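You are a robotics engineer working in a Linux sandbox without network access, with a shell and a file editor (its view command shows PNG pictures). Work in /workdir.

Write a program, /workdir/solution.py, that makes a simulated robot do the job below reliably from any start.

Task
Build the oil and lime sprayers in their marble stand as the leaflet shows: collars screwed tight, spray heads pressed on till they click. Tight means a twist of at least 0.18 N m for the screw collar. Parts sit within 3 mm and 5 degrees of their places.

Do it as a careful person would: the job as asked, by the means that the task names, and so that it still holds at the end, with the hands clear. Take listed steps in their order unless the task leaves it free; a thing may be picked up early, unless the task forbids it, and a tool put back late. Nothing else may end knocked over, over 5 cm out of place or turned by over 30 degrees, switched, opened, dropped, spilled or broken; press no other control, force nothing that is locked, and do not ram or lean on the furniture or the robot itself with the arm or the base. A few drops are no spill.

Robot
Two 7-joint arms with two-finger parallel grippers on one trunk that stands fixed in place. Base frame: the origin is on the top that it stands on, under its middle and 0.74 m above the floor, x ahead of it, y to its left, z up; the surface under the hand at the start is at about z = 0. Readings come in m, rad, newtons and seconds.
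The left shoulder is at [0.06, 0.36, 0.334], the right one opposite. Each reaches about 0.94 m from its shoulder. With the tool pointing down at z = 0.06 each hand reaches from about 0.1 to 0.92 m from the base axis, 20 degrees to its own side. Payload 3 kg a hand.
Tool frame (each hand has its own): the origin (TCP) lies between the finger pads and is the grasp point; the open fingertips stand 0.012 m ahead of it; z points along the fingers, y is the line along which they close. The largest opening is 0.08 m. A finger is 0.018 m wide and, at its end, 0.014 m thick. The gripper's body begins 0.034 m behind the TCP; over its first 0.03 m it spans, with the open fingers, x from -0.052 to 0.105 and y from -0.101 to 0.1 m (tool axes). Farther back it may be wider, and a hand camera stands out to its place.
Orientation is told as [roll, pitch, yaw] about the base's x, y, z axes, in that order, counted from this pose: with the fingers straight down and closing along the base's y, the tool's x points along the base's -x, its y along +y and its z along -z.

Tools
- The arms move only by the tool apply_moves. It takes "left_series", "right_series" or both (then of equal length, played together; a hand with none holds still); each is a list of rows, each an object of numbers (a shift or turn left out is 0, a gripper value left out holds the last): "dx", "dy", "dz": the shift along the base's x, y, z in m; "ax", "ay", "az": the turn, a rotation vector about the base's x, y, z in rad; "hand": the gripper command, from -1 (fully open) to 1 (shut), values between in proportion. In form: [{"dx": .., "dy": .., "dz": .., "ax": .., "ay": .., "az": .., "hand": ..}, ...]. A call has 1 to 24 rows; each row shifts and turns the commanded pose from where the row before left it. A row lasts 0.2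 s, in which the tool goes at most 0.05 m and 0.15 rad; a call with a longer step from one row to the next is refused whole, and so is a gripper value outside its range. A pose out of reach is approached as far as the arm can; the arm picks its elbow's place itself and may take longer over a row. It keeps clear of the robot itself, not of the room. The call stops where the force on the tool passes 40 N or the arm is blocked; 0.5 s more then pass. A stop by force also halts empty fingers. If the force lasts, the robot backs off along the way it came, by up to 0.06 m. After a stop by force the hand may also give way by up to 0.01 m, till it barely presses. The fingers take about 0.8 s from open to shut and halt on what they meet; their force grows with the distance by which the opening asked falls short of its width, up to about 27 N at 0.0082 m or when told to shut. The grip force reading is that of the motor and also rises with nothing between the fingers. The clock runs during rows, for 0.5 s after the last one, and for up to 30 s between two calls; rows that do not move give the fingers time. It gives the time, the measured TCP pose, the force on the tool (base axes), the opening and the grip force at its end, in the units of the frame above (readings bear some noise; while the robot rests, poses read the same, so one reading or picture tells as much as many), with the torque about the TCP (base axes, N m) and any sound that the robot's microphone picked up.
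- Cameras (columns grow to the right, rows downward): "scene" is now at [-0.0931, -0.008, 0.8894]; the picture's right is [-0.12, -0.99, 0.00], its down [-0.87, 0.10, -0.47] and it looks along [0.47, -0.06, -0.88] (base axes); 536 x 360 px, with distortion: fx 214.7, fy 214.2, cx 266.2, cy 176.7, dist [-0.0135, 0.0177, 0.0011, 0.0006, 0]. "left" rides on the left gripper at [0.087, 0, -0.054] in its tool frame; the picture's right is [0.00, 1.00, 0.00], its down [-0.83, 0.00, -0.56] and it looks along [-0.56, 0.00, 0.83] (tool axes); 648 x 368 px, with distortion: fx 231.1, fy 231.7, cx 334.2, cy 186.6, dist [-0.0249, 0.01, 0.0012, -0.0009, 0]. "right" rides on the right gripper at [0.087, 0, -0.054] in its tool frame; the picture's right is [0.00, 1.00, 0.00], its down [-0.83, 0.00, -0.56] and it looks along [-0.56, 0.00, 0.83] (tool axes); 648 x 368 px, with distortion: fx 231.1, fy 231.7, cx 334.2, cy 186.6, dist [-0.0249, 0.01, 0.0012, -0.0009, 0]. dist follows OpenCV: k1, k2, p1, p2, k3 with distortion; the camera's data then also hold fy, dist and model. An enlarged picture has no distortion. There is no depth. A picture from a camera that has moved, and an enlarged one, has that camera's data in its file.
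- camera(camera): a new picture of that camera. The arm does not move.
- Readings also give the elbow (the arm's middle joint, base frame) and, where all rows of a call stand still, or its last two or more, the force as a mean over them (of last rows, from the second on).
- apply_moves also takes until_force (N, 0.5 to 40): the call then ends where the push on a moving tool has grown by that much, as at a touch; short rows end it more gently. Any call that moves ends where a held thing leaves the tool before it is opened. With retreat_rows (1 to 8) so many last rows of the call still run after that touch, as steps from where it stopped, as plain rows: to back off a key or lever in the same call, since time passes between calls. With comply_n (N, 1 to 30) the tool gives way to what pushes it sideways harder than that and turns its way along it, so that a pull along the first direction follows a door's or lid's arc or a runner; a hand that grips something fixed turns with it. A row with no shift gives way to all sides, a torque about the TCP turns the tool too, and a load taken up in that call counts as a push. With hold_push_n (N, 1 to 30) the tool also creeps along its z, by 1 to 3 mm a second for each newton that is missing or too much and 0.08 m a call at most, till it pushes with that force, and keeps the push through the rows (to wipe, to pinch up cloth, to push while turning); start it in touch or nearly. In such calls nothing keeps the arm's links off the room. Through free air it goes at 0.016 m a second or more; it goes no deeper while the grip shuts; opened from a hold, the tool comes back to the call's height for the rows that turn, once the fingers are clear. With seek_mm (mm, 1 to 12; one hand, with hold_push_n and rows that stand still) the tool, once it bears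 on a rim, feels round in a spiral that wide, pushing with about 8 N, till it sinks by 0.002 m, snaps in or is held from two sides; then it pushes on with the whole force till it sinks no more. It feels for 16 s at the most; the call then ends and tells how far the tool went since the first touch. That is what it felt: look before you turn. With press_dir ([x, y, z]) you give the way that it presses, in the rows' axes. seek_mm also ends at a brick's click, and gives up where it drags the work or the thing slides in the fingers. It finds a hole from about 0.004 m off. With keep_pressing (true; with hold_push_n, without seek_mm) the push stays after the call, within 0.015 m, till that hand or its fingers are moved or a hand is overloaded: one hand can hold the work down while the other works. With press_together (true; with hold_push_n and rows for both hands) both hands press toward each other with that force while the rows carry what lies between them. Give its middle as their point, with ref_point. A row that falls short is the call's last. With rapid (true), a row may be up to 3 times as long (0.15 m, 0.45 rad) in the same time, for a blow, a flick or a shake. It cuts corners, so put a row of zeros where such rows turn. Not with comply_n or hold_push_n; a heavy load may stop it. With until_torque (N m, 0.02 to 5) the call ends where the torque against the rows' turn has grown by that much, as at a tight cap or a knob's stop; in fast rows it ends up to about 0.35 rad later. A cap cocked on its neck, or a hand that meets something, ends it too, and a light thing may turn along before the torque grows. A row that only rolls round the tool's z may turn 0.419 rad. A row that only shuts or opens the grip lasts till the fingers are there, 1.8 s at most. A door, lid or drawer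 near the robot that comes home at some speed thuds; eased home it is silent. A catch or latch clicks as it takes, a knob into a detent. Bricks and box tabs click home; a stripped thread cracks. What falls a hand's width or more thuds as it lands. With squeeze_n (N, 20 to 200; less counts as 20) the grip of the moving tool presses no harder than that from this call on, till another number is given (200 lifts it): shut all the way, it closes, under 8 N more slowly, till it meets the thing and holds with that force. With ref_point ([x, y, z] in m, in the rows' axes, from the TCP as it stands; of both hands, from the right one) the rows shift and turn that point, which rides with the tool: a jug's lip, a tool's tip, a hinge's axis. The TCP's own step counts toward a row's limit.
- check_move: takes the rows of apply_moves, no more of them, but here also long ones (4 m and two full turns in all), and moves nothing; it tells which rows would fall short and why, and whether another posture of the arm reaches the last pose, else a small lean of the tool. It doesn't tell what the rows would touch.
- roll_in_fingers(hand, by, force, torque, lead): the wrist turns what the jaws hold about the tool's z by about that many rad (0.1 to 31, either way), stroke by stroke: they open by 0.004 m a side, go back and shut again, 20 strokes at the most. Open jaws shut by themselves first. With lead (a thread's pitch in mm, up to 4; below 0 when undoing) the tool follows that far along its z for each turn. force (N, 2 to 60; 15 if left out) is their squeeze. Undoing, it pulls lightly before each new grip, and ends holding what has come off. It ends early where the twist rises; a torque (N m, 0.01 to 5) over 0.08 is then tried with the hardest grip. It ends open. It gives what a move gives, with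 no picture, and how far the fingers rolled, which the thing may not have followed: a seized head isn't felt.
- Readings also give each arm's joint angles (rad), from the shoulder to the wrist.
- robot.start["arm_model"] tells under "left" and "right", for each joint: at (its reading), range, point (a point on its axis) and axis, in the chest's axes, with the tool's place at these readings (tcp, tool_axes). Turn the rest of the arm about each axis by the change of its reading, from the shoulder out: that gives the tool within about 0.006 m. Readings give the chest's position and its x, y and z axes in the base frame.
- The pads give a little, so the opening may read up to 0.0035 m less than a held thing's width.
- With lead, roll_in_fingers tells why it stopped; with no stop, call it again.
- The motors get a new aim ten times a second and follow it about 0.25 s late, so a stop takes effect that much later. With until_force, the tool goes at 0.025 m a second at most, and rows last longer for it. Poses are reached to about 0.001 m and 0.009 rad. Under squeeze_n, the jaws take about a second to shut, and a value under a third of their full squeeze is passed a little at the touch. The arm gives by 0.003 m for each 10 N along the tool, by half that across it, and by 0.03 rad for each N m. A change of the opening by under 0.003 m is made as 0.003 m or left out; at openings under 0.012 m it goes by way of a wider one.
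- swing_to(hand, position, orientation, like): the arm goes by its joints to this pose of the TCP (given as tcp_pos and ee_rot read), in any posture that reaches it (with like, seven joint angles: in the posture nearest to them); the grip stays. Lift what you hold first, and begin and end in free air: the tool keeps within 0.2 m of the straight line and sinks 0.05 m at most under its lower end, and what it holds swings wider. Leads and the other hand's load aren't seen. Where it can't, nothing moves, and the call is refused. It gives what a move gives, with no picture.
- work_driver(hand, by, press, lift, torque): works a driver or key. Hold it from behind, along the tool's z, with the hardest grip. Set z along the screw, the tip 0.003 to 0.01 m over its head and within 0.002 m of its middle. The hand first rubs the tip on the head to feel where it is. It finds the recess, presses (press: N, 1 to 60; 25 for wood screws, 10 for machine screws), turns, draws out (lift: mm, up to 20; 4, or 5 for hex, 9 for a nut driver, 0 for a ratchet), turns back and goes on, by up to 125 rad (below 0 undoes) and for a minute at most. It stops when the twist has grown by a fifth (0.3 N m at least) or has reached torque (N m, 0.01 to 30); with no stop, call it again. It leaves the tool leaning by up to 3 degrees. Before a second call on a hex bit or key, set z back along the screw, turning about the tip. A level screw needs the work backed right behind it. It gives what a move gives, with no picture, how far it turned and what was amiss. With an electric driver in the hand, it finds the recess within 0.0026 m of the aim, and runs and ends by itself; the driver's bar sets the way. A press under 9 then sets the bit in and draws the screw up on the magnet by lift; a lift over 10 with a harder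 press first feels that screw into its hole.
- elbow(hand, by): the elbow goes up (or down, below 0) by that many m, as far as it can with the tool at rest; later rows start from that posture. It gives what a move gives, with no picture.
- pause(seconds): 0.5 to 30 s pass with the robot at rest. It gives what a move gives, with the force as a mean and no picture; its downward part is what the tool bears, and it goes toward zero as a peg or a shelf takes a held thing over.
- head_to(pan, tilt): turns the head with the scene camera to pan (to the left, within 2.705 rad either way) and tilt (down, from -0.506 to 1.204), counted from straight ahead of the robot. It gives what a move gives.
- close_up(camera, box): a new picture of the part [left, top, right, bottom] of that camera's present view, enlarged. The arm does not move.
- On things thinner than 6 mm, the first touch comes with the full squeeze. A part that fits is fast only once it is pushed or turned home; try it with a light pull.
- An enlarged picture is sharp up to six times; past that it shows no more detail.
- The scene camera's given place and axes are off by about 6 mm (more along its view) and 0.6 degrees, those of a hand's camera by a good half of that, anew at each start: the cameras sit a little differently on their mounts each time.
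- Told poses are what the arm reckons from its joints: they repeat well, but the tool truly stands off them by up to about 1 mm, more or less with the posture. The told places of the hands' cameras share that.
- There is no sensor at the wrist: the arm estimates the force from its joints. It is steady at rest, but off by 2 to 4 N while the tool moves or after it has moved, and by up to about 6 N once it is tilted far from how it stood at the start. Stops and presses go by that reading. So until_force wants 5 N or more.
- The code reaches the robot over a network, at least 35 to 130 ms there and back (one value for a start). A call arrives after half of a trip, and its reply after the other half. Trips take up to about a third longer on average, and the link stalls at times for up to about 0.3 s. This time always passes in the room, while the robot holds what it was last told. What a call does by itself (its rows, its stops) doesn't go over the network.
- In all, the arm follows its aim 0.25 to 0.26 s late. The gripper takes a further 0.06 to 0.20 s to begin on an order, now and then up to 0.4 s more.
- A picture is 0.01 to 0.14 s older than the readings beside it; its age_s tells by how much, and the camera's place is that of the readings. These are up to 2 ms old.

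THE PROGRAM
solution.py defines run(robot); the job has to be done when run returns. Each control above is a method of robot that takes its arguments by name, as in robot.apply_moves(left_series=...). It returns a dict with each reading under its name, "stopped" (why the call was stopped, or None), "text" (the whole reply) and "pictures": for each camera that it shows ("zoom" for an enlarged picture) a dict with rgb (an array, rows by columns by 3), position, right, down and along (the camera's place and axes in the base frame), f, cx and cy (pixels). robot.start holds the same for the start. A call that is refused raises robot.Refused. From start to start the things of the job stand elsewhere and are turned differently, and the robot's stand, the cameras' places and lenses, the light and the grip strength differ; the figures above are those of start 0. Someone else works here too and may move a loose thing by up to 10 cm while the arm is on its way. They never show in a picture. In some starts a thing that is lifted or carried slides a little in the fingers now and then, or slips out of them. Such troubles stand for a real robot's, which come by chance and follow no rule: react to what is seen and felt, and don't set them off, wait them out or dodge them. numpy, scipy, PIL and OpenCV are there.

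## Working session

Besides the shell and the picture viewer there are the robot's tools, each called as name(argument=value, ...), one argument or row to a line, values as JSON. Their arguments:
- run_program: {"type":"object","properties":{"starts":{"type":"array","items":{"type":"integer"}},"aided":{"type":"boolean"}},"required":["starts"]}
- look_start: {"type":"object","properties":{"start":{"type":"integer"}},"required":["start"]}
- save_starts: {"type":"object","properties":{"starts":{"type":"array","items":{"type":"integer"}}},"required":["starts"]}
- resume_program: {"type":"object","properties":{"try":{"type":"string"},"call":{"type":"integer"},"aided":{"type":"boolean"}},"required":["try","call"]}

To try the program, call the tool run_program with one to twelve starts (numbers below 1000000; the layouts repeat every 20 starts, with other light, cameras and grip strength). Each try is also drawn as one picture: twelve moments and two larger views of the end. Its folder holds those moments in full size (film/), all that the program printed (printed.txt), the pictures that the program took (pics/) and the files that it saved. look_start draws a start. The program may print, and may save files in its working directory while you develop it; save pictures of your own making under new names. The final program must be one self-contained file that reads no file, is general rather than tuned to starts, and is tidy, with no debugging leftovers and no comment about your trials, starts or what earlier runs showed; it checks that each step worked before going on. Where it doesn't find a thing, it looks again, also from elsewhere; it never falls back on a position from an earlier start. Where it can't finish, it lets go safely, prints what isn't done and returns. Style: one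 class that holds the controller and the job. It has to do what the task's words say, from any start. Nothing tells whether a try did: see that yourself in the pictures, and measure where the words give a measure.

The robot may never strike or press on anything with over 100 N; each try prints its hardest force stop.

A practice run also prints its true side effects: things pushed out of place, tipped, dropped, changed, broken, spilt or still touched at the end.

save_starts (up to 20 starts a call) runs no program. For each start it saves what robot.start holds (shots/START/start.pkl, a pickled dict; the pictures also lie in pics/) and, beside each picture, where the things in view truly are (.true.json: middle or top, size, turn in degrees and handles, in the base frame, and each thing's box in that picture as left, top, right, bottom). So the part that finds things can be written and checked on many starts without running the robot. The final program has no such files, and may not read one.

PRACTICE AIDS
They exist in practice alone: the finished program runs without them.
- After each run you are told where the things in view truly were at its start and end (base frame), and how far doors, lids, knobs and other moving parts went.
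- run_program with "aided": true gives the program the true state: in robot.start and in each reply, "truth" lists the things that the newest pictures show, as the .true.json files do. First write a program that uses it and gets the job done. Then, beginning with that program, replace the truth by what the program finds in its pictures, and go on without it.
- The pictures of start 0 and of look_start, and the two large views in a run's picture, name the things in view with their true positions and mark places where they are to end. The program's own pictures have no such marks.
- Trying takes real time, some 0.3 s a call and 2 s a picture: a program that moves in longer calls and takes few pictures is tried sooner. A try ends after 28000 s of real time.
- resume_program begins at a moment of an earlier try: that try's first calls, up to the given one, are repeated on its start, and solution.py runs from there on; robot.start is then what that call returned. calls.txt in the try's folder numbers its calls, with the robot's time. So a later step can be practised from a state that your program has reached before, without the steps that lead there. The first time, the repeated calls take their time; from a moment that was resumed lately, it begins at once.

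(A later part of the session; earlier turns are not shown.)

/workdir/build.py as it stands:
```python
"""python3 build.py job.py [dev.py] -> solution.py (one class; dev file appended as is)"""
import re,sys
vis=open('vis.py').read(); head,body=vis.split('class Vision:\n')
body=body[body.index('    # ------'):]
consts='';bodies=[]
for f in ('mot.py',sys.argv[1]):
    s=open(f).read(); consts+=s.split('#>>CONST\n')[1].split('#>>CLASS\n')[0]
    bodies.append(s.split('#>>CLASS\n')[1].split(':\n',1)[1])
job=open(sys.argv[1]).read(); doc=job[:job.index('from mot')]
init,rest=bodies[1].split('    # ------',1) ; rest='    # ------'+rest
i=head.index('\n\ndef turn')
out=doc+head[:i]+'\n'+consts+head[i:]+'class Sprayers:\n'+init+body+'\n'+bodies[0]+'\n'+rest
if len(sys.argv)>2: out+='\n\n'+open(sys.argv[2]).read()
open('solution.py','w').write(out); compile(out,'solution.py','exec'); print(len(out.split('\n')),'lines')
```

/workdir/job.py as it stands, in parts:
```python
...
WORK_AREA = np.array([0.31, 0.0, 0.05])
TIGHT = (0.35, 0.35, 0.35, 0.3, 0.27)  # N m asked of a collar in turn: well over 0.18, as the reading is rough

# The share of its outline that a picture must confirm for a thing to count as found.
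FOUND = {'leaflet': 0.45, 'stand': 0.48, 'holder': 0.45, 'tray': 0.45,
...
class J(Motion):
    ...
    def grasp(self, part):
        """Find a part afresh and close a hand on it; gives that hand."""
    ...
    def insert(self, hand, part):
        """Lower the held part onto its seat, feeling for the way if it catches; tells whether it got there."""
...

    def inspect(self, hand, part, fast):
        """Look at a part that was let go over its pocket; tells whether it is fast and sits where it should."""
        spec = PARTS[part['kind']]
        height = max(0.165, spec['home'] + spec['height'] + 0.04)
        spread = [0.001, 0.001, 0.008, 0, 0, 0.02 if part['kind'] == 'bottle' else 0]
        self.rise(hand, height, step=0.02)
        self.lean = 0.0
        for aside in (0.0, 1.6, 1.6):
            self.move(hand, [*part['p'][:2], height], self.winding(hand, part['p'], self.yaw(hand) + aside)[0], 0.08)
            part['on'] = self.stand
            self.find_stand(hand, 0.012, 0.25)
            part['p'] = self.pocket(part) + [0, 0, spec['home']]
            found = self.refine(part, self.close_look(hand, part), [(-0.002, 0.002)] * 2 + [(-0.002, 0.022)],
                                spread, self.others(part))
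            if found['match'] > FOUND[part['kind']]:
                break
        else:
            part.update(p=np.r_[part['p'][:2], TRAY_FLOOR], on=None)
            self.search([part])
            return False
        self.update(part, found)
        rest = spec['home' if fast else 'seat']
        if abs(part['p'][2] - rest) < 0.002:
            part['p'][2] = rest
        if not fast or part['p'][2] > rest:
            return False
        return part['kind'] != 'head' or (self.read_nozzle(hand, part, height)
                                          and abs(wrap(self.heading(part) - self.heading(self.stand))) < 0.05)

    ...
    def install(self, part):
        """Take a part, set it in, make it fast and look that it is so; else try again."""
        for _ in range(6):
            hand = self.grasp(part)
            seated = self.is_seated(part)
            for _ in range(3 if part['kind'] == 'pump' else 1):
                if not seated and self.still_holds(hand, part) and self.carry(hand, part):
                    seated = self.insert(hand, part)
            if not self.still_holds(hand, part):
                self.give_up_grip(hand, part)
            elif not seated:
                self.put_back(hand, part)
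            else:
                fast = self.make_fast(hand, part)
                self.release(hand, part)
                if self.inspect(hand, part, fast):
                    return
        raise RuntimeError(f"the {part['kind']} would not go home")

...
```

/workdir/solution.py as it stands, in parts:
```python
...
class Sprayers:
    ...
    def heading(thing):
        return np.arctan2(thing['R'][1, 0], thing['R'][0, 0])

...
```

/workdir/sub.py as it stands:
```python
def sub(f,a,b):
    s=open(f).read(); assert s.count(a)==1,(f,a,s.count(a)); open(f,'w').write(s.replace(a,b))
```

```bash
cd /workdir; ls runs | tail -8; cat hy.sh; ls runs/045*; bash hy.sh runs/045_start93/log.txt runs/045*93*/*/log.txt 2>/dev/null | head -80
```

```text
045_start2092
045_start93
045_start95
046_start2063
047_start81
047_start87
047_start88
047_start96
#!/bin/bash
# head yaw trace: est yaw(err) through the stages
for f in "$@"; do awk -v f=${f:5:11} '
/==== head/{if(s)print s; s=f" "$4; h=1}
h&&/(read_nozzle|check_grip|inspect) (True|False)/&&/deg/{ n=split($0,a,"deg"); m=split(a[1],b," "); split(a[2],c,"]"); split(c[2],d," "); tag=($0~/read_nozzle/)?"R":($0~/check_grip/)?"C":"I"; s=s" "tag b[m]"("d[1]")"; if(tag=="C"){split($0,e,"held"); sub(/w.*/,"",e[2]); gsub(/ +/," ",e[2]); hh=e[2]}}
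h&&/upd stand/{n=split($0,a,"deg"); m=split(a[1],b," "); st=b[m]}
h&&/ press /{s=s" "hh" stand"st" P"}
END{print s}' $f; done
runs/045_start1000:
calls.txt
film
film.png
log.txt
pics
printed.txt
solution.py
w001_survey_scene.pkl
w002_search_scene.pkl
w003_calibrate_left.pkl
w004_calibrate_left.pkl
w005_calibrate_left.pkl
w006_calibrate_left.pkl
w007_calibrate_left.pkl
w008_calibrate_right.pkl
w009_calibrate_right.pkl
w010_calibrate_right.pkl
w011_calibrate_right.pkl
w012_calibrate_right.pkl
w013_look_round_bottle.pkl
w014_graspC_bottle.pkl
w015_check_gripC_bottle.pkl
w016_carry_bottle.pkl
w017_check_gripC_bottle.pkl
w018_inspect_bottle.pkl
w019_inspectC_bottle.pkl
w020_look_round_bottle.pkl
w021_graspC_bottle.pkl
w022_check_gripC_bottle.pkl
w023_carry_bottle.pkl
w024_check_gripC_bottle.pkl
w025_inspect_bottle.pkl
w026_inspectC_bottle.pkl
w027_look_round_pump.pkl
w028_graspC_pump.pkl
w029_check_gripC_pump.pkl
w030_carry_pump.pkl
w031_check_gripC_pump.pkl
w032_inspect_pump.pkl
w033_inspectC_pump.pkl
w034_look_round_pump.pkl
w035_graspC_pump.pkl
w036_check_gripC_pump.pkl
w037_carry_pump.pkl
w038_check_gripC_pump.pkl
w039_inspect_pump.pkl
w040_inspectC_pump.pkl
w041_look_round_collar.pkl
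w042_graspC_collar.pkl
w043_check_gripC_collar.pkl
w044_carry_collar.pkl
w045_check_gripC_collar.pkl
w046_target_collar.pkl
w047_check_gripC_collar.pkl
w048_inspect_collar.pkl
w049_inspectC_collar.pkl
w050_look_round_collar.pkl
w051_graspC_collar.pkl
w052_check_gripC_collar.pkl
w053_carry_collar.pkl
w054_check_gripC_collar.pkl
w055_target_collar.pkl
w056_inspect_collar.pkl
w057_inspectC_collar.pkl
w058_look_round_head.pkl
w059_read_nozzleC_head.pkl
w060_read_nozzleC_head.pkl
w061_read_nozzleC_head.pkl
w062_graspC_head.pkl
w063_look_round_head.pkl
w064_look_round_head.pkl
w065_read_nozzleC_head.pkl
w066_read_nozzleC_head.pkl
w067_graspC_head.pkl
w068_check_gripC_head.pkl
w069_carry_head.pkl
w070_check_gripC_head.pkl
w071_target_head.pkl
w072_inspect_head.pkl
w073_inspectC_head.pkl
w074_read_nozzleC_head.pkl
w075_read_nozzleC_head.pkl
w076_look_round_head.pkl
w077_read_nozzleC_head.pkl
w078_read_nozzleC_head.pkl
w079_read_nozzleC_head.pkl
w080_graspC_head.pkl
w081_check_gripC_head.pkl
w082_carry_head.pkl
w083_check_gripC_head.pkl
w084_target_head.pkl
w085_check_gripC_head.pkl
w086_inspect_head.pkl
w087_inspectC_head.pkl
w088_read_nozzleC_head.pkl
w089_read_nozzleC_head.pkl
w090_look_round_head.pkl
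w091_read_nozzleC_head.pkl
w092_graspC_head.pkl
w093_inspect_head.pkl
w094_inspectC_head.pkl
w095_read_nozzleC_head.pkl

runs/045_start1017:
calls.txt
film
film.png
log.txt
pics
printed.txt
solution.py
w001_survey_scene.pkl
w002_search_scene.pkl
w003_calibrate_left.pkl
w004_calibrate_left.pkl
w005_calibrate_left.pkl
w006_calibrate_left.pkl
w007_calibrate_left.pkl
w008_calibrate_right.pkl
w009_calibrate_right.pkl
w010_calibrate_right.pkl
w011_calibrate_right.pkl
w012_calibrate_right.pkl
w013_look_round_bottle.pkl
w014_graspC_bottle.pkl
w015_check_gripC_bottle.pkl
w016_carry_bottle.pkl
w017_check_gripC_bottle.pkl
w018_inspect_bottle.pkl
w019_inspectC_bottle.pkl
w020_look_round_bottle.pkl
w021_graspC_bottle.pkl
w022_look_round_bottle.pkl
w023_graspC_bottle.pkl
w024_check_gripC_bottle.pkl
w025_carry_bottle.pkl
w026_check_gripC_bottle.pkl
w027_check_gripC_bottle.pkl
w028_inspect_bottle.pkl
w029_inspectC_bottle.pkl
w030_look_round_pump.pkl
w031_graspC_pump.pkl
w032_check_gripC_pump.pkl
w033_carry_pump.pkl
w034_check_gripC_pump.pkl
w035_inspect_pump.pkl
w036_inspectC_pump.pkl
w037_look_round_pump.pkl
w038_graspC_pump.pkl
w039_check_gripC_pump.pkl
w040_carry_pump.pkl
w041_check_gripC_pump.pkl
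w042_inspect_pump.pkl
w043_inspectC_pump.pkl
w044_look_round_collar.pkl
w045_graspC_collar.pkl
w046_check_gripC_collar.pkl
w047_carry_collar.pkl
w048_check_gripC_collar.pkl
w049_target_collar.pkl
w050_inspect_collar.pkl
w051_inspectC_collar.pkl
w052_look_round_collar.pkl
w053_graspC_collar.pkl
w054_check_gripC_collar.pkl
w055_carry_collar.pkl
w056_check_gripC_collar.pkl
w057_target_collar.pkl
w058_check_gripC_collar.pkl
w059_inspect_collar.pkl
w060_inspectC_collar.pkl
w061_look_round_head.pkl
w062_read_nozzleC_head.pkl
w063_read_nozzleC_head.pkl
w064_graspC_head.pkl
w065_check_gripC_head.pkl
w066_carry_head.pkl
w067_check_gripC_head.pkl
w068_target_head.pkl
w069_inspect_head.pkl
w070_inspectC_head.pkl
w071_read_nozzleC_head.pkl
w072_read_nozzleC_head.pkl
w073_look_round_head.pkl
w074_read_nozzleC_head.pkl
w075_read_nozzleC_head.pkl
w076_read_nozzleC_head.pkl
w077_graspC_head.pkl
w078_check_gripC_head.pkl
w079_carry_head.pkl
w080_check_gripC_head.pkl
w081_target_head.pkl
w082_inspect_head.pkl
w083_inspectC_head.pkl
w084_read_nozzleC_head.pkl
w085_read_nozzleC_head.pkl

runs/045_start2004:
calls.txt
film
film.png
log.txt
pics
printed.txt
solution.py
w001_survey_scene.pkl
w002_search_scene.pkl
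w003_calibrate_left.pkl
w004_calibrate_left.pkl
w005_calibrate_left.pkl
w006_calibrate_left.pkl
w007_calibrate_left.pkl
w008_calibrate_right.pkl
w009_calibrate_right.pkl
w010_calibrate_right.pkl
w011_calibrate_right.pkl
w012_calibrate_right.pkl
w013_look_round_bottle.pkl
w014_graspC_bottle.pkl
w015_check_gripC_bottle.pkl
w016_carry_bottle.pkl
w017_check_gripC_bottle.pkl
w018_inspect_bottle.pkl
w019_inspectC_bottle.pkl
w020_look_round_bottle.pkl
w021_graspC_bottle.pkl
w022_check_gripC_bottle.pkl
w023_carry_bottle.pkl
w024_check_gripC_bottle.pkl
w025_inspect_bottle.pkl
w026_inspectC_bottle.pkl
w027_look_round_pump.pkl
w028_graspC_pump.pkl
w029_check_gripC_pump.pkl
w030_carry_pump.pkl
w031_check_gripC_pump.pkl
w032_inspect_pump.pkl
w033_inspectC_pump.pkl
w034_look_round_pump.pkl
w035_graspC_pump.pkl
w036_check_gripC_pump.pkl
w037_carry_pump.pkl
w038_check_gripC_pump.pkl
w039_inspect_pump.pkl
w040_inspectC_pump.pkl
w041_look_round_collar.pkl
w042_graspC_collar.pkl
w043_check_gripC_collar.pkl
w044_carry_collar.pkl
w045_check_gripC_collar.pkl
w046_target_collar.pkl
w047_check_gripC_collar.pkl
w048_inspect_collar.pkl
w049_inspectC_collar.pkl
w050_look_round_collar.pkl
w051_graspC_collar.pkl
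w052_look_round_collar.pkl
w053_look_round_collar.pkl
w054_graspC_collar.pkl
w055_check_gripC_collar.pkl
w056_carry_collar.pkl
w057_check_gripC_collar.pkl
w058_target_collar.pkl
w059_inspect_collar.pkl
w060_inspectC_collar.pkl
w061_look_round_collar.pkl
w062_graspC_collar.pkl
w063_inspect_collar.pkl
w064_inspectC_collar.pkl
w065_look_round_head.pkl
w066_read_nozzleC_head.pkl
w067_read_nozzleC_head.pkl
w068_graspC_head.pkl
w069_check_gripC_head.pkl
w070_carry_head.pkl
w071_check_gripC_head.pkl
w072_target_head.pkl
w073_inspect_head.pkl
w074_inspectC_head.pkl
w075_read_nozzleC_head.pkl
w076_look_round_head.pkl
w077_read_nozzleC_head.pkl
w078_read_nozzleC_head.pkl
w079_read_nozzleC_head.pkl
w080_graspC_head.pkl
w081_check_gripC_head.pkl
w082_carry_head.pkl
w083_check_gripC_head.pkl
w084_target_head.pkl
w085_inspect_head.pkl
w086_inspectC_head.pkl
w087_read_nozzleC_head.pkl
w088_read_nozzleC_head.pkl

runs/045_start2028:
calls.txt
film
film.png
log.txt
pics
printed.txt
solution.py
w001_survey_scene.pkl
w002_search_scene.pkl
w003_calibrate_left.pkl
w004_calibrate_left.pkl
w005_calibrate_left.pkl
w006_calibrate_left.pkl
w007_calibrate_left.pkl
w008_calibrate_right.pkl
w009_calibrate_right.pkl
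w010_calibrate_right.pkl
w011_calibrate_right.pkl
w012_calibrate_right.pkl
w013_look_round_bottle.pkl
w014_graspC_bottle.pkl
w015_check_gripC_bottle.pkl
w016_carry_bottle.pkl
w017_check_gripC_bottle.pkl
w018_inspect_bottle.pkl
w019_inspectC_bottle.pkl
w020_look_round_bottle.pkl
w021_graspC_bottle.pkl
w022_check_gripC_bottle.pkl
w023_carry_bottle.pkl
w024_check_gripC_bottle.pkl
w025_inspect_bottle.pkl
w026_inspectC_bottle.pkl
w027_look_round_pump.pkl
w028_graspC_pump.pkl
w029_check_gripC_pump.pkl
w030_carry_pump.pkl
w031_check_gripC_pump.pkl
w032_inspect_pump.pkl
w033_inspectC_pump.pkl
w034_look_round_pump.pkl
w035_graspC_pump.pkl
w036_check_gripC_pump.pkl
w037_carry_pump.pkl
w038_check_gripC_pump.pkl
w039_inspect_pump.pkl
w040_inspectC_pump.pkl
w041_look_round_collar.pkl
w042_graspC_collar.pkl
w043_check_gripC_collar.pkl
w044_carry_collar.pkl
w045_check_gripC_collar.pkl
w046_target_collar.pkl
w047_check_gripC_collar.pkl
w048_inspect_collar.pkl
w049_inspectC_collar.pkl
w050_look_round_collar.pkl
w051_graspC_collar.pkl
w052_check_gripC_collar.pkl
w053_carry_collar.pkl
w054_check_gripC_collar.pkl
w055_target_collar.pkl
w056_check_gripC_collar.pkl
w057_inspect_collar.pkl
w058_inspectC_collar.pkl
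w059_look_round_head.pkl
w060_read_nozzleC_head.pkl
w061_read_nozzleC_head.pkl
w062_graspC_head.pkl
w063_check_gripC_head.pkl
w064_carry_head.pkl
w065_check_gripC_head.pkl
w066_target_head.pkl
w067_inspect_head.pkl
w068_inspectC_head.pkl
w069_read_nozzleC_head.pkl
w070_look_round_head.pkl
w071_read_nozzleC_head.pkl
w072_read_nozzleC_head.pkl
w073_read_nozzleC_head.pkl
w074_graspC_head.pkl
w075_check_gripC_head.pkl
w076_carry_head.pkl
w077_check_gripC_head.pkl
w078_target_head.pkl
w079_inspect_head.pkl
w080_inspectC_head.pkl
w081_read_nozzleC_head.pkl
w082_read_nozzleC_head.pkl

runs/045_start2044:
calls.txt
film
film.png
log.txt
pics
printed.txt
solution.py
w001_survey_scene.pkl
w002_search_scene.pkl
w003_calibrate_left.pkl
w004_calibrate_left.pkl
w005_calibrate_left.pkl
w006_calibrate_left.pkl
w007_calibrate_left.pkl
w008_calibrate_right.pkl
w009_calibrate_right.pkl
w010_calibrate_right.pkl
w011_calibrate_right.pkl
w012_calibrate_right.pkl
w013_look_round_bottle.pkl
w014_graspC_bottle.pkl
w015_check_gripC_bottle.pkl
w016_carry_bottle.pkl
w017_check_gripC_bottle.pkl
w018_inspect_bottle.pkl
w019_inspectC_bottle.pkl
w020_look_round_bottle.pkl
w021_graspC_bottle.pkl
w022_check_gripC_bottle.pkl
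w023_carry_bottle.pkl
w024_check_gripC_bottle.pkl
w025_inspect_bottle.pkl
w026_inspectC_bottle.pkl
w027_look_round_pump.pkl
w028_graspC_pump.pkl
w029_check_gripC_pump.pkl
w030_carry_pump.pkl
w031_check_gripC_pump.pkl
w032_inspect_pump.pkl
w033_inspectC_pump.pkl
w034_look_round_pump.pkl
w035_graspC_pump.pkl
w036_check_gripC_pump.pkl
w037_carry_pump.pkl
w038_check_gripC_pump.pkl
w039_inspect_pump.pkl
w040_inspectC_pump.pkl
w041_look_round_collar.pkl
w042_graspC_collar.pkl
w043_check_gripC_collar.pkl
w044_carry_collar.pkl
w045_check_gripC_collar.pkl
w046_target_collar.pkl
w047_check_gripC_collar.pkl
w048_inspect_collar.pkl
w049_inspectC_collar.pkl
w050_look_round_collar.pkl
w051_graspC_collar.pkl
w052_check_gripC_collar.pkl
w053_carry_collar.pkl
w054_check_gripC_collar.pkl
w055_target_collar.pkl
w056_inspect_collar.pkl
w057_inspectC_collar.pkl
w058_look_round_head.pkl
w059_read_nozzleC_head.pkl
w060_read_nozzleC_head.pkl
w061_read_nozzleC_head.pkl
w062_read_nozzleC_head.pkl
w063_graspC_head.pkl
w064_check_gripC_head.pkl
w065_carry_head.pkl
w066_check_gripC_head.pkl
w067_target_head.pkl
w068_inspect_head.pkl
w069_inspectC_head.pkl
w070_read_nozzleC_head.pkl
w071_look_round_head.pkl
w072_read_nozzleC_head.pkl
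w073_graspC_head.pkl
w074_inspect_head.pkl
w075_inspectC_head.pkl
w076_read_nozzleC_head.pkl
w077_look_round_head.pkl
w078_read_nozzleC_head.pkl
w079_read_nozzleC_head.pkl
w080_read_nozzleC_head.pkl
w081_graspC_head.pkl
w082_check_gripC_head.pkl
w083_carry_head.pkl
w084_check_gripC_head.pkl
w085_target_head.pkl
w086_check_gripC_head.pkl
w087_inspect_head.pkl
w088_inspectC_head.pkl
w089_read_nozzleC_head.pkl
w090_read_nozzleC_head.pkl

runs/045_start2063:
calls.txt
film
film.png
log.txt
pics
printed.txt
solution.py
w001_survey_scene.pkl
w002_search_scene.pkl
w003_calibrate_left.pkl
w004_calibrate_left.pkl
w005_calibrate_left.pkl
w006_calibrate_left.pkl
w007_calibrate_left.pkl
w008_calibrate_right.pkl
w009_calibrate_right.pkl
w010_calibrate_right.pkl
w011_calibrate_right.pkl
w012_calibrate_right.pkl
w013_look_round_bottle.pkl
w014_graspC_bottle.pkl
w015_check_gripC_bottle.pkl
w016_carry_bottle.pkl
w017_check_gripC_bottle.pkl
w018_inspect_bottle.pkl
w019_inspectC_bottle.pkl
w020_look_round_bottle.pkl
w021_graspC_bottle.pkl
w022_check_gripC_bottle.pkl
w023_carry_bottle.pkl
w024_check_gripC_bottle.pkl
w025_inspect_bottle.pkl
w026_inspectC_bottle.pkl
w027_look_round_pump.pkl
w028_graspC_pump.pkl
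w029_check_gripC_pump.pkl
w030_carry_pump.pkl
w031_check_gripC_pump.pkl
w032_inspect_pump.pkl
w033_inspectC_pump.pkl
w034_look_round_pump.pkl
w035_graspC_pump.pkl
w036_check_gripC_pump.pkl
w037_carry_pump.pkl
w038_check_gripC_pump.pkl
w039_inspect_pump.pkl
w040_inspectC_pump.pkl
w041_look_round_collar.pkl
w042_graspC_collar.pkl
w043_check_gripC_collar.pkl
w044_carry_collar.pkl
w045_check_gripC_collar.pkl
w046_target_collar.pkl
w047_inspect_collar.pkl
w048_inspectC_collar.pkl
w049_look_round_collar.pkl
w050_graspC_collar.pkl
w051_check_gripC_collar.pkl
w052_carry_collar.pkl
w053_check_gripC_collar.pkl
w054_target_collar.pkl
w055_check_gripC_collar.pkl
w056_inspect_collar.pkl
w057_inspectC_collar.pkl
w058_look_round_head.pkl
w059_read_nozzleC_head.pkl
w060_read_nozzleC_head.pkl
w061_read_nozzleC_head.pkl
w062_graspC_head.pkl
w063_look_round_head.pkl
w064_look_round_head.pkl
w065_read_nozzleC_head.pkl
w066_read_nozzleC_head.pkl
w067_graspC_head.pkl
w068_check_gripC_head.pkl
w069_carry_head.pkl
w070_check_gripC_head.pkl
w071_target_head.pkl
w072_inspect_head.pkl
w073_inspectC_head.pkl
w074_read_nozzleC_head.pkl
w075_read_nozzleC_head.pkl
w076_look_round_head.pkl
w077_read_nozzleC_head.pkl
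w078_read_nozzleC_head.pkl
w079_read_nozzleC_head.pkl
w080_graspC_head.pkl
w081_check_gripC_head.pkl
w082_carry_head.pkl
w083_check_gripC_head.pkl
w084_target_head.pkl
w085_inspect_head.pkl
w086_inspectC_head.pkl
w087_read_nozzleC_head.pkl
w088_read_nozzleC_head.pkl

runs/045_start2069:
calls.txt
film
film.png
log.txt
pics
printed.txt
solution.py
w001_survey_scene.pkl
w002_search_scene.pkl
w003_calibrate_left.pkl
w004_calibrate_left.pkl
w005_calibrate_left.pkl
w006_calibrate_left.pkl
w007_calibrate_left.pkl
w008_calibrate_right.pkl
w009_calibrate_right.pkl
w010_calibrate_right.pkl
w011_calibrate_right.pkl
w012_calibrate_right.pkl
w013_look_round_bottle.pkl
w014_graspC_bottle.pkl
w015_check_gripC_bottle.pkl
w016_carry_bottle.pkl
w017_check_gripC_bottle.pkl
w018_inspect_bottle.pkl
w019_inspectC_bottle.pkl
w020_look_round_bottle.pkl
w021_graspC_bottle.pkl
w022_check_gripC_bottle.pkl
w023_carry_bottle.pkl
w024_check_gripC_bottle.pkl
w025_inspect_bottle.pkl
w026_inspectC_bottle.pkl
w027_look_round_pump.pkl
w028_graspC_pump.pkl
w029_check_gripC_pump.pkl
w030_carry_pump.pkl
w031_check_gripC_pump.pkl
w032_inspect_pump.pkl
w033_inspectC_pump.pkl
w034_look_round_pump.pkl
w035_graspC_pump.pkl
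w036_check_gripC_pump.pkl
w037_carry_pump.pkl
w038_check_gripC_pump.pkl
w039_inspect_pump.pkl
w040_inspectC_pump.pkl
w041_look_round_collar.pkl
w042_graspC_collar.pkl
w043_check_gripC_collar.pkl
w044_carry_collar.pkl
w045_check_gripC_collar.pkl
w046_target_collar.pkl
w047_inspect_collar.pkl
w048_inspectC_collar.pkl
w049_look_round_collar.pkl
w050_graspC_collar.pkl
w051_check_gripC_collar.pkl
w052_carry_collar.pkl
w053_check_gripC_collar.pkl
w054_target_collar.pkl
w055_inspect_collar.pkl
w056_inspectC_collar.pkl
w057_look_round_head.pkl
w058_read_nozzleC_head.pkl
w059_read_nozzleC_head.pkl
w060_graspC_head.pkl
w061_look_round_head.pkl
w062_look_round_head.pkl
w063_read_nozzleC_head.pkl
w064_read_nozzleC_head.pkl
w065_graspC_head.pkl
w066_check_gripC_head.pkl
w067_carry_head.pkl
w068_check_gripC_head.pkl
w069_target_head.pkl
w070_check_gripC_head.pkl
w071_inspect_head.pkl
w072_inspectC_head.pkl
w073_read_nozzleC_head.pkl
w074_read_nozzleC_head.pkl
w075_look_round_head.pkl
w076_read_nozzleC_head.pkl
w077_read_nozzleC_head.pkl
w078_read_nozzleC_head.pkl
w079_graspC_head.pkl
w080_check_gripC_head.pkl
w081_carry_head.pkl
w082_check_gripC_head.pkl
w083_target_head.pkl
w084_inspect_head.pkl
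w085_inspectC_head.pkl
w086_read_nozzleC_head.pkl
w087_read_nozzleC_head.pkl

runs/045_start2092:
calls.txt
film
film.png
log.txt
pics
printed.txt
solution.py
w001_survey_scene.pkl
w002_search_scene.pkl
w003_calibrate_left.pkl
w004_calibrate_left.pkl
w005_calibrate_left.pkl
w006_calibrate_left.pkl
w007_calibrate_left.pkl
w008_calibrate_right.pkl
w009_calibrate_right.pkl
w010_calibrate_right.pkl
w011_calibrate_right.pkl
w012_calibrate_right.pkl
w013_look_round_bottle.pkl
w014_graspC_bottle.pkl
w015_check_gripC_bottle.pkl
w016_carry_bottle.pkl
w017_check_gripC_bottle.pkl
w018_inspect_bottle.pkl
w019_inspectC_bottle.pkl
w020_look_round_bottle.pkl
w021_graspC_bottle.pkl
w022_check_gripC_bottle.pkl
w023_carry_bottle.pkl
w024_check_gripC_bottle.pkl
w025_inspect_bottle.pkl
w026_inspectC_bottle.pkl
w027_look_round_pump.pkl
w028_graspC_pump.pkl
w029_check_gripC_pump.pkl
w030_carry_pump.pkl
w031_check_gripC_pump.pkl
w032_inspect_pump.pkl
w033_inspectC_pump.pkl
w034_look_round_pump.pkl
w035_graspC_pump.pkl
w036_check_gripC_pump.pkl
w037_carry_pump.pkl
w038_check_gripC_pump.pkl
w039_inspect_pump.pkl
w040_inspectC_pump.pkl
w041_look_round_collar.pkl
w042_graspC_collar.pkl
w043_check_gripC_collar.pkl
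w044_carry_collar.pkl
w045_check_gripC_collar.pkl
w046_target_collar.pkl
w047_inspect_collar.pkl
w048_inspectC_collar.pkl
w049_look_round_collar.pkl
w050_graspC_collar.pkl
w051_check_gripC_collar.pkl
w052_carry_collar.pkl
w053_check_gripC_collar.pkl
w054_target_collar.pkl
w055_inspect_collar.pkl
w056_inspectC_collar.pkl
w057_look_round_head.pkl
w058_read_nozzleC_head.pkl
w059_read_nozzleC_head.pkl
w060_read_nozzleC_head.pkl
w061_graspC_head.pkl
w062_check_gripC_head.pkl
w063_carry_head.pkl
w064_check_gripC_head.pkl
w065_target_head.pkl
w066_inspect_head.pkl
w067_inspectC_head.pkl
w068_read_nozzleC_head.pkl
w069_read_nozzleC_head.pkl
w070_look_round_head.pkl
w071_read_nozzleC_head.pkl
w072_read_nozzleC_head.pkl
w073_graspC_head.pkl
w074_check_gripC_head.pkl
w075_carry_head.pkl
w076_check_gripC_head.pkl
w077_target_head.pkl
w078_inspect_head.pkl
w079_inspectC_head.pkl
w080_read_nozzleC_head.pkl
w081_read_nozzleC_head.pkl

runs/045_start93:
calls.txt
film
film.png
log.txt
pics
printed.txt
solution.py
w001_survey_scene.pkl
w002_search_scene.pkl
w003_calibrate_left.pkl
w004_calibrate_left.pkl
w005_calibrate_left.pkl
w006_calibrate_left.pkl
w007_calibrate_left.pkl
w008_calibrate_right.pkl
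w009_calibrate_right.pkl
w010_calibrate_right.pkl
w011_calibrate_right.pkl
w012_calibrate_right.pkl
w013_look_round_bottle.pkl
w014_graspC_bottle.pkl
w015_check_gripC_bottle.pkl
w016_carry_bottle.pkl
w017_check_gripC_bottle.pkl
w018_check_gripC_bottle.pkl
w019_inspect_bottle.pkl
w020_inspectC_bottle.pkl
w021_look_round_bottle.pkl
w022_graspC_bottle.pkl
w023_check_gripC_bottle.pkl
w024_carry_bottle.pkl
w025_check_gripC_bottle.pkl
w026_inspect_bottle.pkl
w027_inspectC_bottle.pkl
w028_look_round_pump.pkl
w029_graspC_pump.pkl
w030_check_gripC_pump.pkl
w031_carry_pump.pkl
w032_check_gripC_pump.pkl
w033_inspect_pump.pkl
w034_inspectC_pump.pkl
w035_look_round_pump.pkl
w036_graspC_pump.pkl
w037_check_gripC_pump.pkl
w038_carry_pump.pkl
w039_check_gripC_pump.pkl
w040_inspect_pump.pkl
w041_inspectC_pump.pkl
w042_look_round_collar.pkl
w043_graspC_collar.pkl
w044_check_gripC_collar.pkl
w045_carry_collar.pkl
w046_check_gripC_collar.pkl
w047_target_collar.pkl
w048_inspect_collar.pkl
w049_inspectC_collar.pkl
w050_look_round_collar.pkl
w051_graspC_collar.pkl
w052_check_gripC_collar.pkl
w053_carry_collar.pkl
w054_check_gripC_collar.pkl
w055_target_collar.pkl
w056_check_gripC_collar.pkl
w057_inspect_collar.pkl
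w058_inspectC_collar.pkl
w059_look_round_head.pkl
w060_read_nozzleC_head.pkl
w061_read_nozzleC_head.pkl
w062_graspC_head.pkl
w063_check_gripC_head.pkl
w064_carry_head.pkl
w065_check_gripC_head.pkl
w066_target_head.pkl
w067_inspect_head.pkl
w068_inspectC_head.pkl
w069_read_nozzleC_head.pkl
w070_look_round_head.pkl
w071_read_nozzleC_head.pkl
w072_graspC_head.pkl
w073_inspect_head.pkl
w074_inspectC_head.pkl
w075_read_nozzleC_head.pkl
w076_look_round_head.pkl
w077_read_nozzleC_head.pkl
w078_read_nozzleC_head.pkl
w079_graspC_head.pkl
w080_check_gripC_head.pkl
w081_carry_head.pkl
w082_check_gripC_head.pkl
w083_target_head.pkl
w084_inspect_head.pkl
w085_inspectC_head.pkl
w086_look_round_head.pkl
w087_read_nozzleC_head.pkl
w088_graspC_head.pkl
w089_inspect_head.pkl
w090_inspectC_head.pkl
w091_read_nozzleC_head.pkl
w092_look_round_head.pkl
w093_read_nozzleC_head.pkl
w094_graspC_head.pkl
w095_inspect_head.pkl
w096_inspectC_head.pkl
w097_read_nozzleC_head.pkl
w098_look_round_head.pkl
w099_read_nozzleC_head.pkl
w100_graspC_head.pkl
w101_inspect_head.pkl
w102_inspectC_head.pkl
w103_read_nozzleC_head.pkl

runs/045_start95:
calls.txt
film
film.png
log.txt
pics
printed.txt
solution.py
w001_survey_scene.pkl
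w002_search_scene.pkl
w003_calibrate_left.pkl
w004_calibrate_left.pkl
w005_calibrate_left.pkl
w006_calibrate_left.pkl
w007_calibrate_left.pkl
w008_calibrate_right.pkl
w009_calibrate_right.pkl
w010_calibrate_right.pkl
w011_calibrate_right.pkl
w012_calibrate_right.pkl
w013_look_round_bottle.pkl
w014_graspC_bottle.pkl
w015_check_gripC_bottle.pkl
w016_carry_bottle.pkl
w017_check_gripC_bottle.pkl
w018_inspect_bottle.pkl
w019_inspectC_bottle.pkl
w020_look_round_bottle.pkl
w021_graspC_bottle.pkl
w022_check_gripC_bottle.pkl
w023_carry_bottle.pkl
w024_check_gripC_bottle.pkl
w025_inspect_bottle.pkl
w026_inspectC_bottle.pkl
w027_look_round_pump.pkl
w028_graspC_pump.pkl
w029_check_gripC_pump.pkl
w030_carry_pump.pkl
w031_check_gripC_pump.pkl
w032_inspect_pump.pkl
w033_inspectC_pump.pkl
w034_look_round_pump.pkl
w035_graspC_pump.pkl
w036_check_gripC_pump.pkl
w037_carry_pump.pkl
w038_check_gripC_pump.pkl
w039_inspect_pump.pkl
w040_inspectC_pump.pkl
w041_look_round_collar.pkl
w042_graspC_collar.pkl
w043_check_gripC_collar.pkl
w044_carry_collar.pkl
w045_check_gripC_collar.pkl
w046_target_collar.pkl
w047_inspect_collar.pkl
w048_inspectC_collar.pkl
w049_look_round_collar.pkl
w050_graspC_collar.pkl
w051_check_gripC_collar.pkl
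w052_carry_collar.pkl
w053_check_gripC_collar.pkl
w054_target_collar.pkl
w055_check_gripC_collar.pkl
w056_inspect_collar.pkl
w057_inspectC_collar.pkl
w058_look_round_head.pkl
w059_read_nozzleC_head.pkl
w060_read_nozzleC_head.pkl
w061_read_nozzleC_head.pkl
w062_graspC_head.pkl
w063_check_gripC_head.pkl
w064_carry_head.pkl
w065_check_gripC_head.pkl
w066_target_head.pkl
w067_inspect_head.pkl
w068_inspectC_head.pkl
w069_read_nozzleC_head.pkl
w070_read_nozzleC_head.pkl
w071_look_round_head.pkl
w072_read_nozzleC_head.pkl
w073_read_nozzleC_head.pkl
w074_read_nozzleC_head.pkl
w075_graspC_head.pkl
w076_check_gripC_head.pkl
w077_carry_head.pkl
w078_check_gripC_head.pkl
w079_target_head.pkl
w080_inspect_head.pkl
w081_inspectC_head.pkl
w082_read_nozzleC_head.pkl
w083_read_nozzleC_head.pkl
045_start93 yellow R-90(0.0) C-90(0.0) C166(-3.6)  [ -1. 0.8 -14.8]  stand166 P R171(0.4) I171(0.4) R171(0.5)  [ -1. 0.8 -14.8]  stand166 P R168(0.6) I168(0.6)
045_start93 green R-90(0.0) C-90(-0.2) C166(0.4) I166(-3.7) R171(1.1)  [ -3.3 0.2 -16.4]  stand166 P R171(0.5) I171(0.5) R171(0.1)  [ -3.3 0.2 -16.4]  stand166 P R169(0.3) I169(0.3) R169(-0.2)  [ -3.3 0.2 -16.4]  stand166 P R169(-0.4) I169(-0.4)
```

```bash
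cd /workdir && awk '/==== head/{h=1} h' runs/045_start93/log.txt | grep -v "look \|upd tray\|upd holder\|upd bottle\|upd collar\|upd pump" | cut -c1-190 | head -120
```

```text
 519.2 ==== head yellow
 527.7   park left 0.18 0.01
 527.7  plan right 0.87 lean 0.00 h 0.0150
 533.0   upd head/y at [226.3 235.    4. ] 0deg m0.65 ERR [-0.7 -0.  -0. ] 90.0
 533.0   upd head/g at [226.2 314.8   4. ] 0deg m0.63 ERR [-0.8 -0.2 -0. ] 90.0
 533.0  look_round True 
 534.3   upd head/y at [226.3 235.3   4. ] 0deg m0.85 ERR [-0.7  0.3 -0. ] 90.0
 537.0   upd head/y at [227.1 235.2   4. ] -89deg m0.86 ERR [ 0.1  0.2 -0. ] 1.0
 537.0  read_nozzle True head/y at [227.1 235.2   4. ] -90deg m0.86 ERR [ 0.1  0.2 -0. ] 0.0
 537.0  plan right -0.17 lean 0.00 h 0.0150
 541.7  upd head/y at [227.4 235.3   4. ] -90deg m0.72 ERR [ 0.4  0.3 -0. ] 0.0
 549.1 grasp   held [ -0.3  -1.  -14.8] w 17.9
 552.1  check_grip True head/y at [226.8 235.8 171.1] -90deg m0.89 ERR [-0.2 -0.2  0.1] 0.0 held [ -0.7  -0.1 -14.5] w 17.9
 560.8  upd stand/- at [266.   64.5   0. ] 166deg m0.74 ERR [-0.  -0.5  0. ] 0.4
 560.8  check_grip True head/y at [303.2  55.7 171. ] 166deg m0.83 ERR [ 0.2 -0.3 -0. ] -3.6 held [ -1.    0.8 -14.8] w 17.9
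 560.8 carry True 
 567.3  msg apply_moves ['stopped in row 8 (right hand): the force on the tool changed by as much as '] F [ 1.3 -1.2  3.3]
 567.3 insert True foot [301.8  54.7 131.7]
 574.1   msg apply_moves ['heard: snap'] F [-1.6 -5.2 25.3]
 574.1  press True foot [302.3  56.1 130.2]
 574.1 make_fast True 
 579.9  upd stand/- at [266.2  64.4   0. ] 166deg m0.75 ERR [ 0.2 -0.6  0. ] 0.4
 579.9  upd head/y at [302.1  54.8 130.1] 167deg m0.89 ERR [ 0.1 -0.2  0.1] -4.1
 581.2   upd head/y at [302.1  54.9 130. ] 167deg m0.90 ERR [ 0.1 -0.1  0. ] -4.1
 581.2  read_nozzle True head/y at [302.1  54.9 130. ] 171deg m0.90 ERR [ 0.1 -0.1  0. ] 0.4
 581.2 !! inspect False head/y at [302.1  54.9 130. ] 171deg m0.90 ERR [ 0.1 -0.1  0. ] 0.4
 595.6   park right 1.54 0.00
 595.6  plan right 4.30 lean 0.00 h 0.0150
 603.9   upd stand/- at [266.2  65.1   0. ] 166deg m0.66 ERR [0.2 0.1 0. ] 0.5
 603.9  look_round True 
 605.2   upd head/y at [302.1  54.5 130. ] 171deg m0.85 ERR [ 0.1 -0.5  0. ] 0.5
 605.2  read_nozzle True head/y at [302.1  54.5 130. ] 171deg m0.85 ERR [ 0.1 -0.5  0. ] 0.5
 605.2  plan right 4.30 lean 0.00 h 0.0150
 608.7  upd head/y at [302.   54.6 130. ] 171deg m0.86 ERR [ 0.  -0.4  0. ] 0.5
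 616.2 grasp   held [  0.3   0.4 -14.3] w 17.9
 620.2  press True foot [302.6  56.5 129.9]
 620.2 make_fast True 
 625.5  upd stand/- at [266.5  64.8   0. ] 166deg m0.73 ERR [ 0.5 -0.2  0. ] 0.4
 625.5  upd head/y at [303.   55.1 131. ] 167deg m0.86 ERR [-0.   0.1  1. ] -0.4
 626.8   upd head/y at [302.6  54.4 130. ] 167deg m0.83 ERR [-0.4 -0.6  0. ] -0.4
 626.8  read_nozzle True head/y at [302.6  54.4 130. ] 168deg m0.83 ERR [-0.4 -0.6  0. ] 0.6
 626.8 inspect True head/y at [302.6  54.4 130. ] 168deg m0.83 ERR [-0.4 -0.6  0. ] 0.6
 626.8 ==== head green
 626.8  plan right 3.84 lean -0.20 h 0.0170
 634.7  SHORT right [226.2 314.8 210. ] [229.8 304.1 209.9] (np.float64(3.8397243543875255), 0.032) 3.85
 634.7   upd head/g at [226.6 314.7   4. ] 0deg m0.69 ERR [-0.4 -0.3 -0. ] 90.0
 634.7  look_round True 
 636.7   upd head/g at [226.2 314.    4. ] 0deg m0.93 ERR [-0.8 -1.  -0. ] 90.0
 645.0   SHORT right [226.2 314.  160. ] [226.8 314.4 160.1] (np.float64(-0.3289999999999993),) -0.26
 645.0   upd head/g at [226.6 315.1   4. ] 0deg m0.90 ERR [-0.4  0.1 -0. ] 90.0
 645.0  read_nozzle True head/g at [226.6 315.1   4. ] -90deg m0.90 ERR [-0.4  0.1 -0. ] 0.0
 646.6   SHORT right [226.8 314.4 250. ] [227.1 314.3 228.3] () -0.25
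 657.4   park right 1.11 0.00
 657.4  plan right 2.27 lean -0.20 h 0.0170
 669.0  upd head/g at [225.6 315.    4. ] -90deg m0.87 ERR [-1.4 -0.  -0. ] 0.0
 675.4 grasp   held [ -3.7  -0.1 -16.6] w 17.9
 678.3  check_grip True head/g at [225.  314.  170.2] -90deg m0.98 ERR [-1.   0.   0.2] -0.2 TILT 1 held [ -3.9   0.6 -16.2] w 17.9
 682.5  upd stand/- at [266.  65.   0.] 166deg m0.71 ERR [-0.  0.  0.] 0.3
 682.5  check_grip True head/g at [231.4  74.6 169.9] 166deg m0.89 ERR [0.4 0.6 0.9] 0.4 TILT 1 held [ -3.3   0.2 -16.4] w 17.9
 682.5 carry True 
 693.1  msg apply_moves ['stopped in row 9 (right hand): the force on the tool changed by as much as '] F [-0.2 -1.8  2.9]
 693.1 insert True foot [230.3  75.6 131.6]
 693.1 !! make_fast False 
 696.4  upd stand/- at [266.  65.   0.] 166deg m0.65 ERR [0. 0. 0.] 0.2
 696.4  upd head/g at [230.2  73.9 131.1] 166deg m0.83 ERR [ 0.2 -0.1  0.1] -3.7
 696.4 !! inspect False head/g at [230.2  73.9 131.3] 166deg m0.83 ERR [ 0.2 -0.1  0.3] -3.7
 696.4  plan right 4.47 lean 0.00 h 0.0150
 705.7   upd stand/- at [266.4  64.9   0. ] 166deg m0.61 ERR [ 0.4 -0.1  0. ] 0.5
 705.7  look_round True 
 707.0   upd head/g at [230.1  72.7 131.3] 167deg m0.86 ERR [ 0.1 -1.3  0.3] -3.4
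 707.0  read_nozzle True head/g at [230.1  72.7 131.3] 171deg m0.86 ERR [ 0.1 -1.3  0.3] 1.1
 707.0  plan right 4.47 lean 0.00 h 0.0150
 710.5  upd head/g at [230.1  72.5 131.3] 171deg m0.84 ERR [ 0.1 -1.5  0.3] 1.1
 716.1 grasp   held [  0.   -0.2 -14.9] w 17.9
 720.1   msg apply_moves ['heard: snap'] F [-1.8 -5.3 25.7]
 720.1  press True foot [229.6  74.8 129.3]
 720.1 make_fast True 
 725.9  upd stand/- at [266.8  64.8   0. ] 166deg m0.68 ERR [ 0.8 -0.2  0. ] 0.3
 725.9  upd head/g at [230.2  72.6 130.3] 166deg m0.83 ERR [ 0.2 -0.4  0.3] -4.5
 727.2   upd head/g at [230.1  72.3 130. ] 166deg m0.85 ERR [ 0.1 -0.7  0. ] -4.5
 727.2  read_nozzle True head/g at [230.1  72.3 130. ] 171deg m0.85 ERR [ 0.1 -0.7  0. ] 0.5
 727.2 !! inspect False head/g at [230.1  72.3 130. ] 171deg m0.85 ERR [ 0.1 -0.7  0. ] 0.5
 727.2  plan right 4.48 lean 0.00 h 0.0150
 730.1   upd stand/- at [266.6  65.1   0. ] 166deg m0.63 ERR [0.6 0.1 0. ] 0.4
 730.1  look_round True 
 731.5   upd head/g at [230.   72.4 130. ] 172deg m0.84 ERR [-0.  -0.6  0. ] 0.6
 731.5  read_nozzle True head/g at [230.   72.4 130. ] 171deg m0.84 ERR [-0.  -0.6  0. ] 0.1
 731.5  plan right 4.47 lean 0.00 h 0.0150
 735.0  upd head/g at [229.9  72.3 130. ] 171deg m0.84 ERR [-0.1 -0.7  0. ] 0.1
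 742.3 grasp   held [  0.2   0.4 -15.5] w 17.9
 746.3  press True foot [230.8  74.2 128.8]
 746.3 make_fast True 
 752.0  upd stand/- at [266.9  65.2   0. ] 166deg m0.67 ERR [0.9 0.2 0. ] 0.4
 752.0  upd head/g at [230.9  73.  130.1] 166deg m0.84 ERR [ 0.9 -0.   0.1] -2.7
 753.4   upd head/g at [230.6  72.4 130. ] 166deg m0.84 ERR [ 0.6 -0.6  0. ] -2.7
 753.4  read_nozzle True head/g at [230.6  72.4 130. ] 169deg m0.84 ERR [ 0.6 -0.6  0. ] 0.3
 753.4 !! inspect False head/g at [230.6  72.4 130. ] 169deg m0.84 ERR [ 0.6 -0.6  0. ] 0.3
 753.4  plan right 4.44 lean 0.00 h 0.0150
 756.2   upd stand/- at [266.5  65.    0. ] 166deg m0.62 ERR [ 0.5 -0.   0. ] 0.3
 756.2  look_round True 
 757.6   upd head/g at [230.5  72.4 130. ] 169deg m0.83 ERR [ 0.5 -0.6 -0. ] 0.3
 757.6  read_nozzle True head/g at [230.5  72.4 130. ] 169deg m0.83 ERR [ 0.5 -0.6 -0. ] -0.2
 757.6  plan right 4.43 lean 0.00 h 0.0150
 761.1  upd head/g at [230.7  72.3 130. ] 169deg m0.85 ERR [ 0.7 -0.7 -0. ] -0.2
 768.6 grasp   held [  0.1  -0.5 -14.6] w 18.3
 772.5  press True foot [230.7  75.  128.8]
 772.5 make_fast True 
 778.3  upd stand/- at [266.9  65.2   0. ] 166deg m0.69 ERR [-0.1  0.2  0. ] 0.3
 778.3  upd head/g at [231.1  73.  130.3] 166deg m0.85 ERR [ 0.1 -0.   0.3] -2.9
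 779.7   upd head/g at [231.   72.4 130. ] 166deg m0.85 ERR [-0.  -0.6  0. ] -2.9
 779.7  read_nozzle True head/g at [231.   72.4 130. ] 169deg m0.85 ERR [-0.  -0.6  0. ] -0.4
 779.7 inspect True head/g at [231.   72.4 130. ] 169deg m0.85 ERR [-0.  -0.6  0. ] -0.4
 790.5 park right 0.33 0.01
```

```bash
cd /workdir && bash hy.sh runs/03[078]*/log.txt runs/04*/log.txt 2>/dev/null | sed 's/\[[^]]*\]//g' | awk '{n=gsub(/ P/," P"); if(n>1) print}' | cut -c1-260; echo; bash hy.sh runs/03[78]*/log.txt runs/04*/log.txt 2>/dev/null | sed 's/\[[^]]*\]//g' | awk '{n=gsub(/ P/," P"); if(n==1) c++} END{print c" single"}'
```

```text
037_start84 yellow R-90(-0.5) C-90(2.5) C97(2.5)    stand98 P R95(0.0) I95(0.0) R95(-0.4)    stand98 P R97(-0.7) I97(-0.7)
037_start84 green R-90(0.0) C-90(2.1) C97(2.1)    stand98 P R94(-0.0) I94(-0.0) R94(-0.0)    stand98 P R98(0.1) I98(0.1)
037_start86 yellow R-90(0.0) C-90(4.0) C-14(3.6)    stand-15 P R-21(0.6) I-21(0.6) R-21(1.1)    stand-15 P R-15(0.7) I-15(0.7)
037_start90 yellow R-94(0.5) C-94(0.5) C107(0.1)    stand136 P R138(0.4) I138(0.4) R138(-0.0)    stand136 P R137(0.6) I137(0.6)
037_start90 green R-95(0.0) C-95(0.1) C159(1.0)    stand136 P R131(0.3) I131(0.3) R131(0.4)    stand136 P R135(0.9) I135(0.9)
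038_start10 yellow R-90(-0.5) C-90(-0.5) C97(-1.2)    stand97 P R102(0.5) I102(0.5) R101(0.0)    stand97 P R98(0.8) I98(0.8)
038_start93 yellow R-90(-0.5) C-91(-0.5) C167(-0.3)    stand167 P R170(0.1) I170(0.1) R171(0.7)    stand167 P R167(0.4) I167(0.4)
038_start93 green R-90(0.0) C-90(0.0) C168(-2.4) I167(3.2) R164(0.3)    stand167 P R172(0.7) I172(0.7) R171(0.2)    stand167 P R171(0.7) I171(0.7) R170(0.1)    stand167 P R170(0.9) I170(0.9) R170(0.5)    stand167 P R170(0.4) I170(0.4) R170(-0.0)    stand167 P 
038_start97 green R-88(0.5) C-88(0.5) C180(4.0)    stand180 P R176(-0.0) I176(-0.0) R176(-0.1)    stand180 P R179(0.1) I179(0.1)
038_start99 yellow R-90(-0.5) C-90(-0.5) C158(6.8)    stand158 P R148(0.3) I148(0.3) R148(0.2)    stand158 P R157(-0.0) I157(-0.0)
045_start10 green R-90(-0.5) C-90(16.5) C-149(7.8) C-141(8.2)    stand-141 P R-146(-0.1) I-146(-0.1) R-146(-0.4)    stand-141 P R-141(-0.1) I-141(-0.1)
045_start20 yellow R-90(-0.5) C-90(-1.3) C98(-1.9)    stand99 P R107(0.7) I107(0.7) R106(0.2)    stand98 P R98(0.3) I98(0.3)
045_start93 yellow R-90(0.0) C-90(0.0) C166(-3.6)    stand166 P R171(0.4) I171(0.4) R171(0.5)    stand166 P R168(0.6) I168(0.6)
045_start93 green R-90(0.0) C-90(-0.2) C166(0.4) I166(-3.7) R171(1.1)    stand166 P R171(0.5) I171(0.5) R171(0.1)    stand166 P R169(0.3) I169(0.3) R169(-0.2)    stand166 P R169(-0.4) I169(-0.4)
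047_start87 green R-90(0.5) C-90(-2.5) R-88(-1.0) C-88(-1.0) C77(-0.4) C76(-0.8) C75(-0.7) R-88(-0.8) C-88(-0.8) C75(5.5) C76(5.3)    stand76 P R71(0.8) I71(0.8) R71(0.9)    stand76 P R76(-0.2) I76(-0.2)

55 single
```

```bash
cd /workdir && cat > /tmp/e.py <<'EOF'
import sys; sys.path.insert(0,'/workdir')
from sub import sub
sub('job.py', '''    def inspect(self, hand, part, fast):
        """Look at a part that was let go over its pocket; tells whether it is fast and sits where it should."""''',
'''    def inspect(self, hand, part, fast, slack):
        """Look at a part that was let go over its pocket; tells whether it is fast and sits where it should."""''')
sub('job.py', "self.heading(self.stand))) < 0.05)", "self.heading(self.stand))) < slack)")
sub('job.py', '''        for _ in range(6):
            hand = self.grasp(part)''', '''        for slack in NOZZLE_SLACK:
            hand = self.grasp(part)''')
sub('job.py', "if self.inspect(hand, part, fast):", "if self.inspect(hand, part, fast, slack):")
sub('job.py', '''as the reading is rough
''', '''as the reading is rough
NOZZLE_SLACK = np.radians([2.8, 2.8, 2.8, 3.3, 3.3, 3.8, 3.8])  # how far a nozzle may be off, for each go at a part
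''')
EOF
python3 /tmp/e.py && python3 build.py job.py && python3 -m pyflakes solution.py 2>&1 | head; awk 'length>120' solution.py | wc -l; awk '{print length}' solution.py | sort -n | tail -3; grep -n "open(\|pickle\|truth\|import " solution.py; grep -c "^class " solution.py; sed -n 1,20p solution.py
```

```text
1169 lines
python3.13: No module named pyflakes
13
123
123
131
8:import contextlib
9:import functools
10:from operator import itemgetter
12:import cv2
13:import numpy as np
14:from scipy.optimize import least_squares
15:from scipy.spatial.transform import Rotation
1
"""Builds the oil and lime sprayers in their marble stand.

Things are found by laying wire models of them on the edges in the pictures: first roughly with
the scene camera, then closely with the hand cameras, whose mounts are measured on the stand.
The parts go in as the leaflet shows: bottles, pumps, collars, spray heads. Each step is checked
by feel and by sight, and is done over where it did not work.
"""
import contextlib
import functools
from operator import itemgetter

import cv2
import numpy as np
from scipy.optimize import least_squares
from scipy.spatial.transform import Rotation

MM = 0.001
AROUND = ((1, 0), (0, 1), (-1, 0), (0, -1))
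ROOM_TONE = np.array([1.13, 1.0, 0.81])  # each camera's colours are balanced to give the room this mean colour
```

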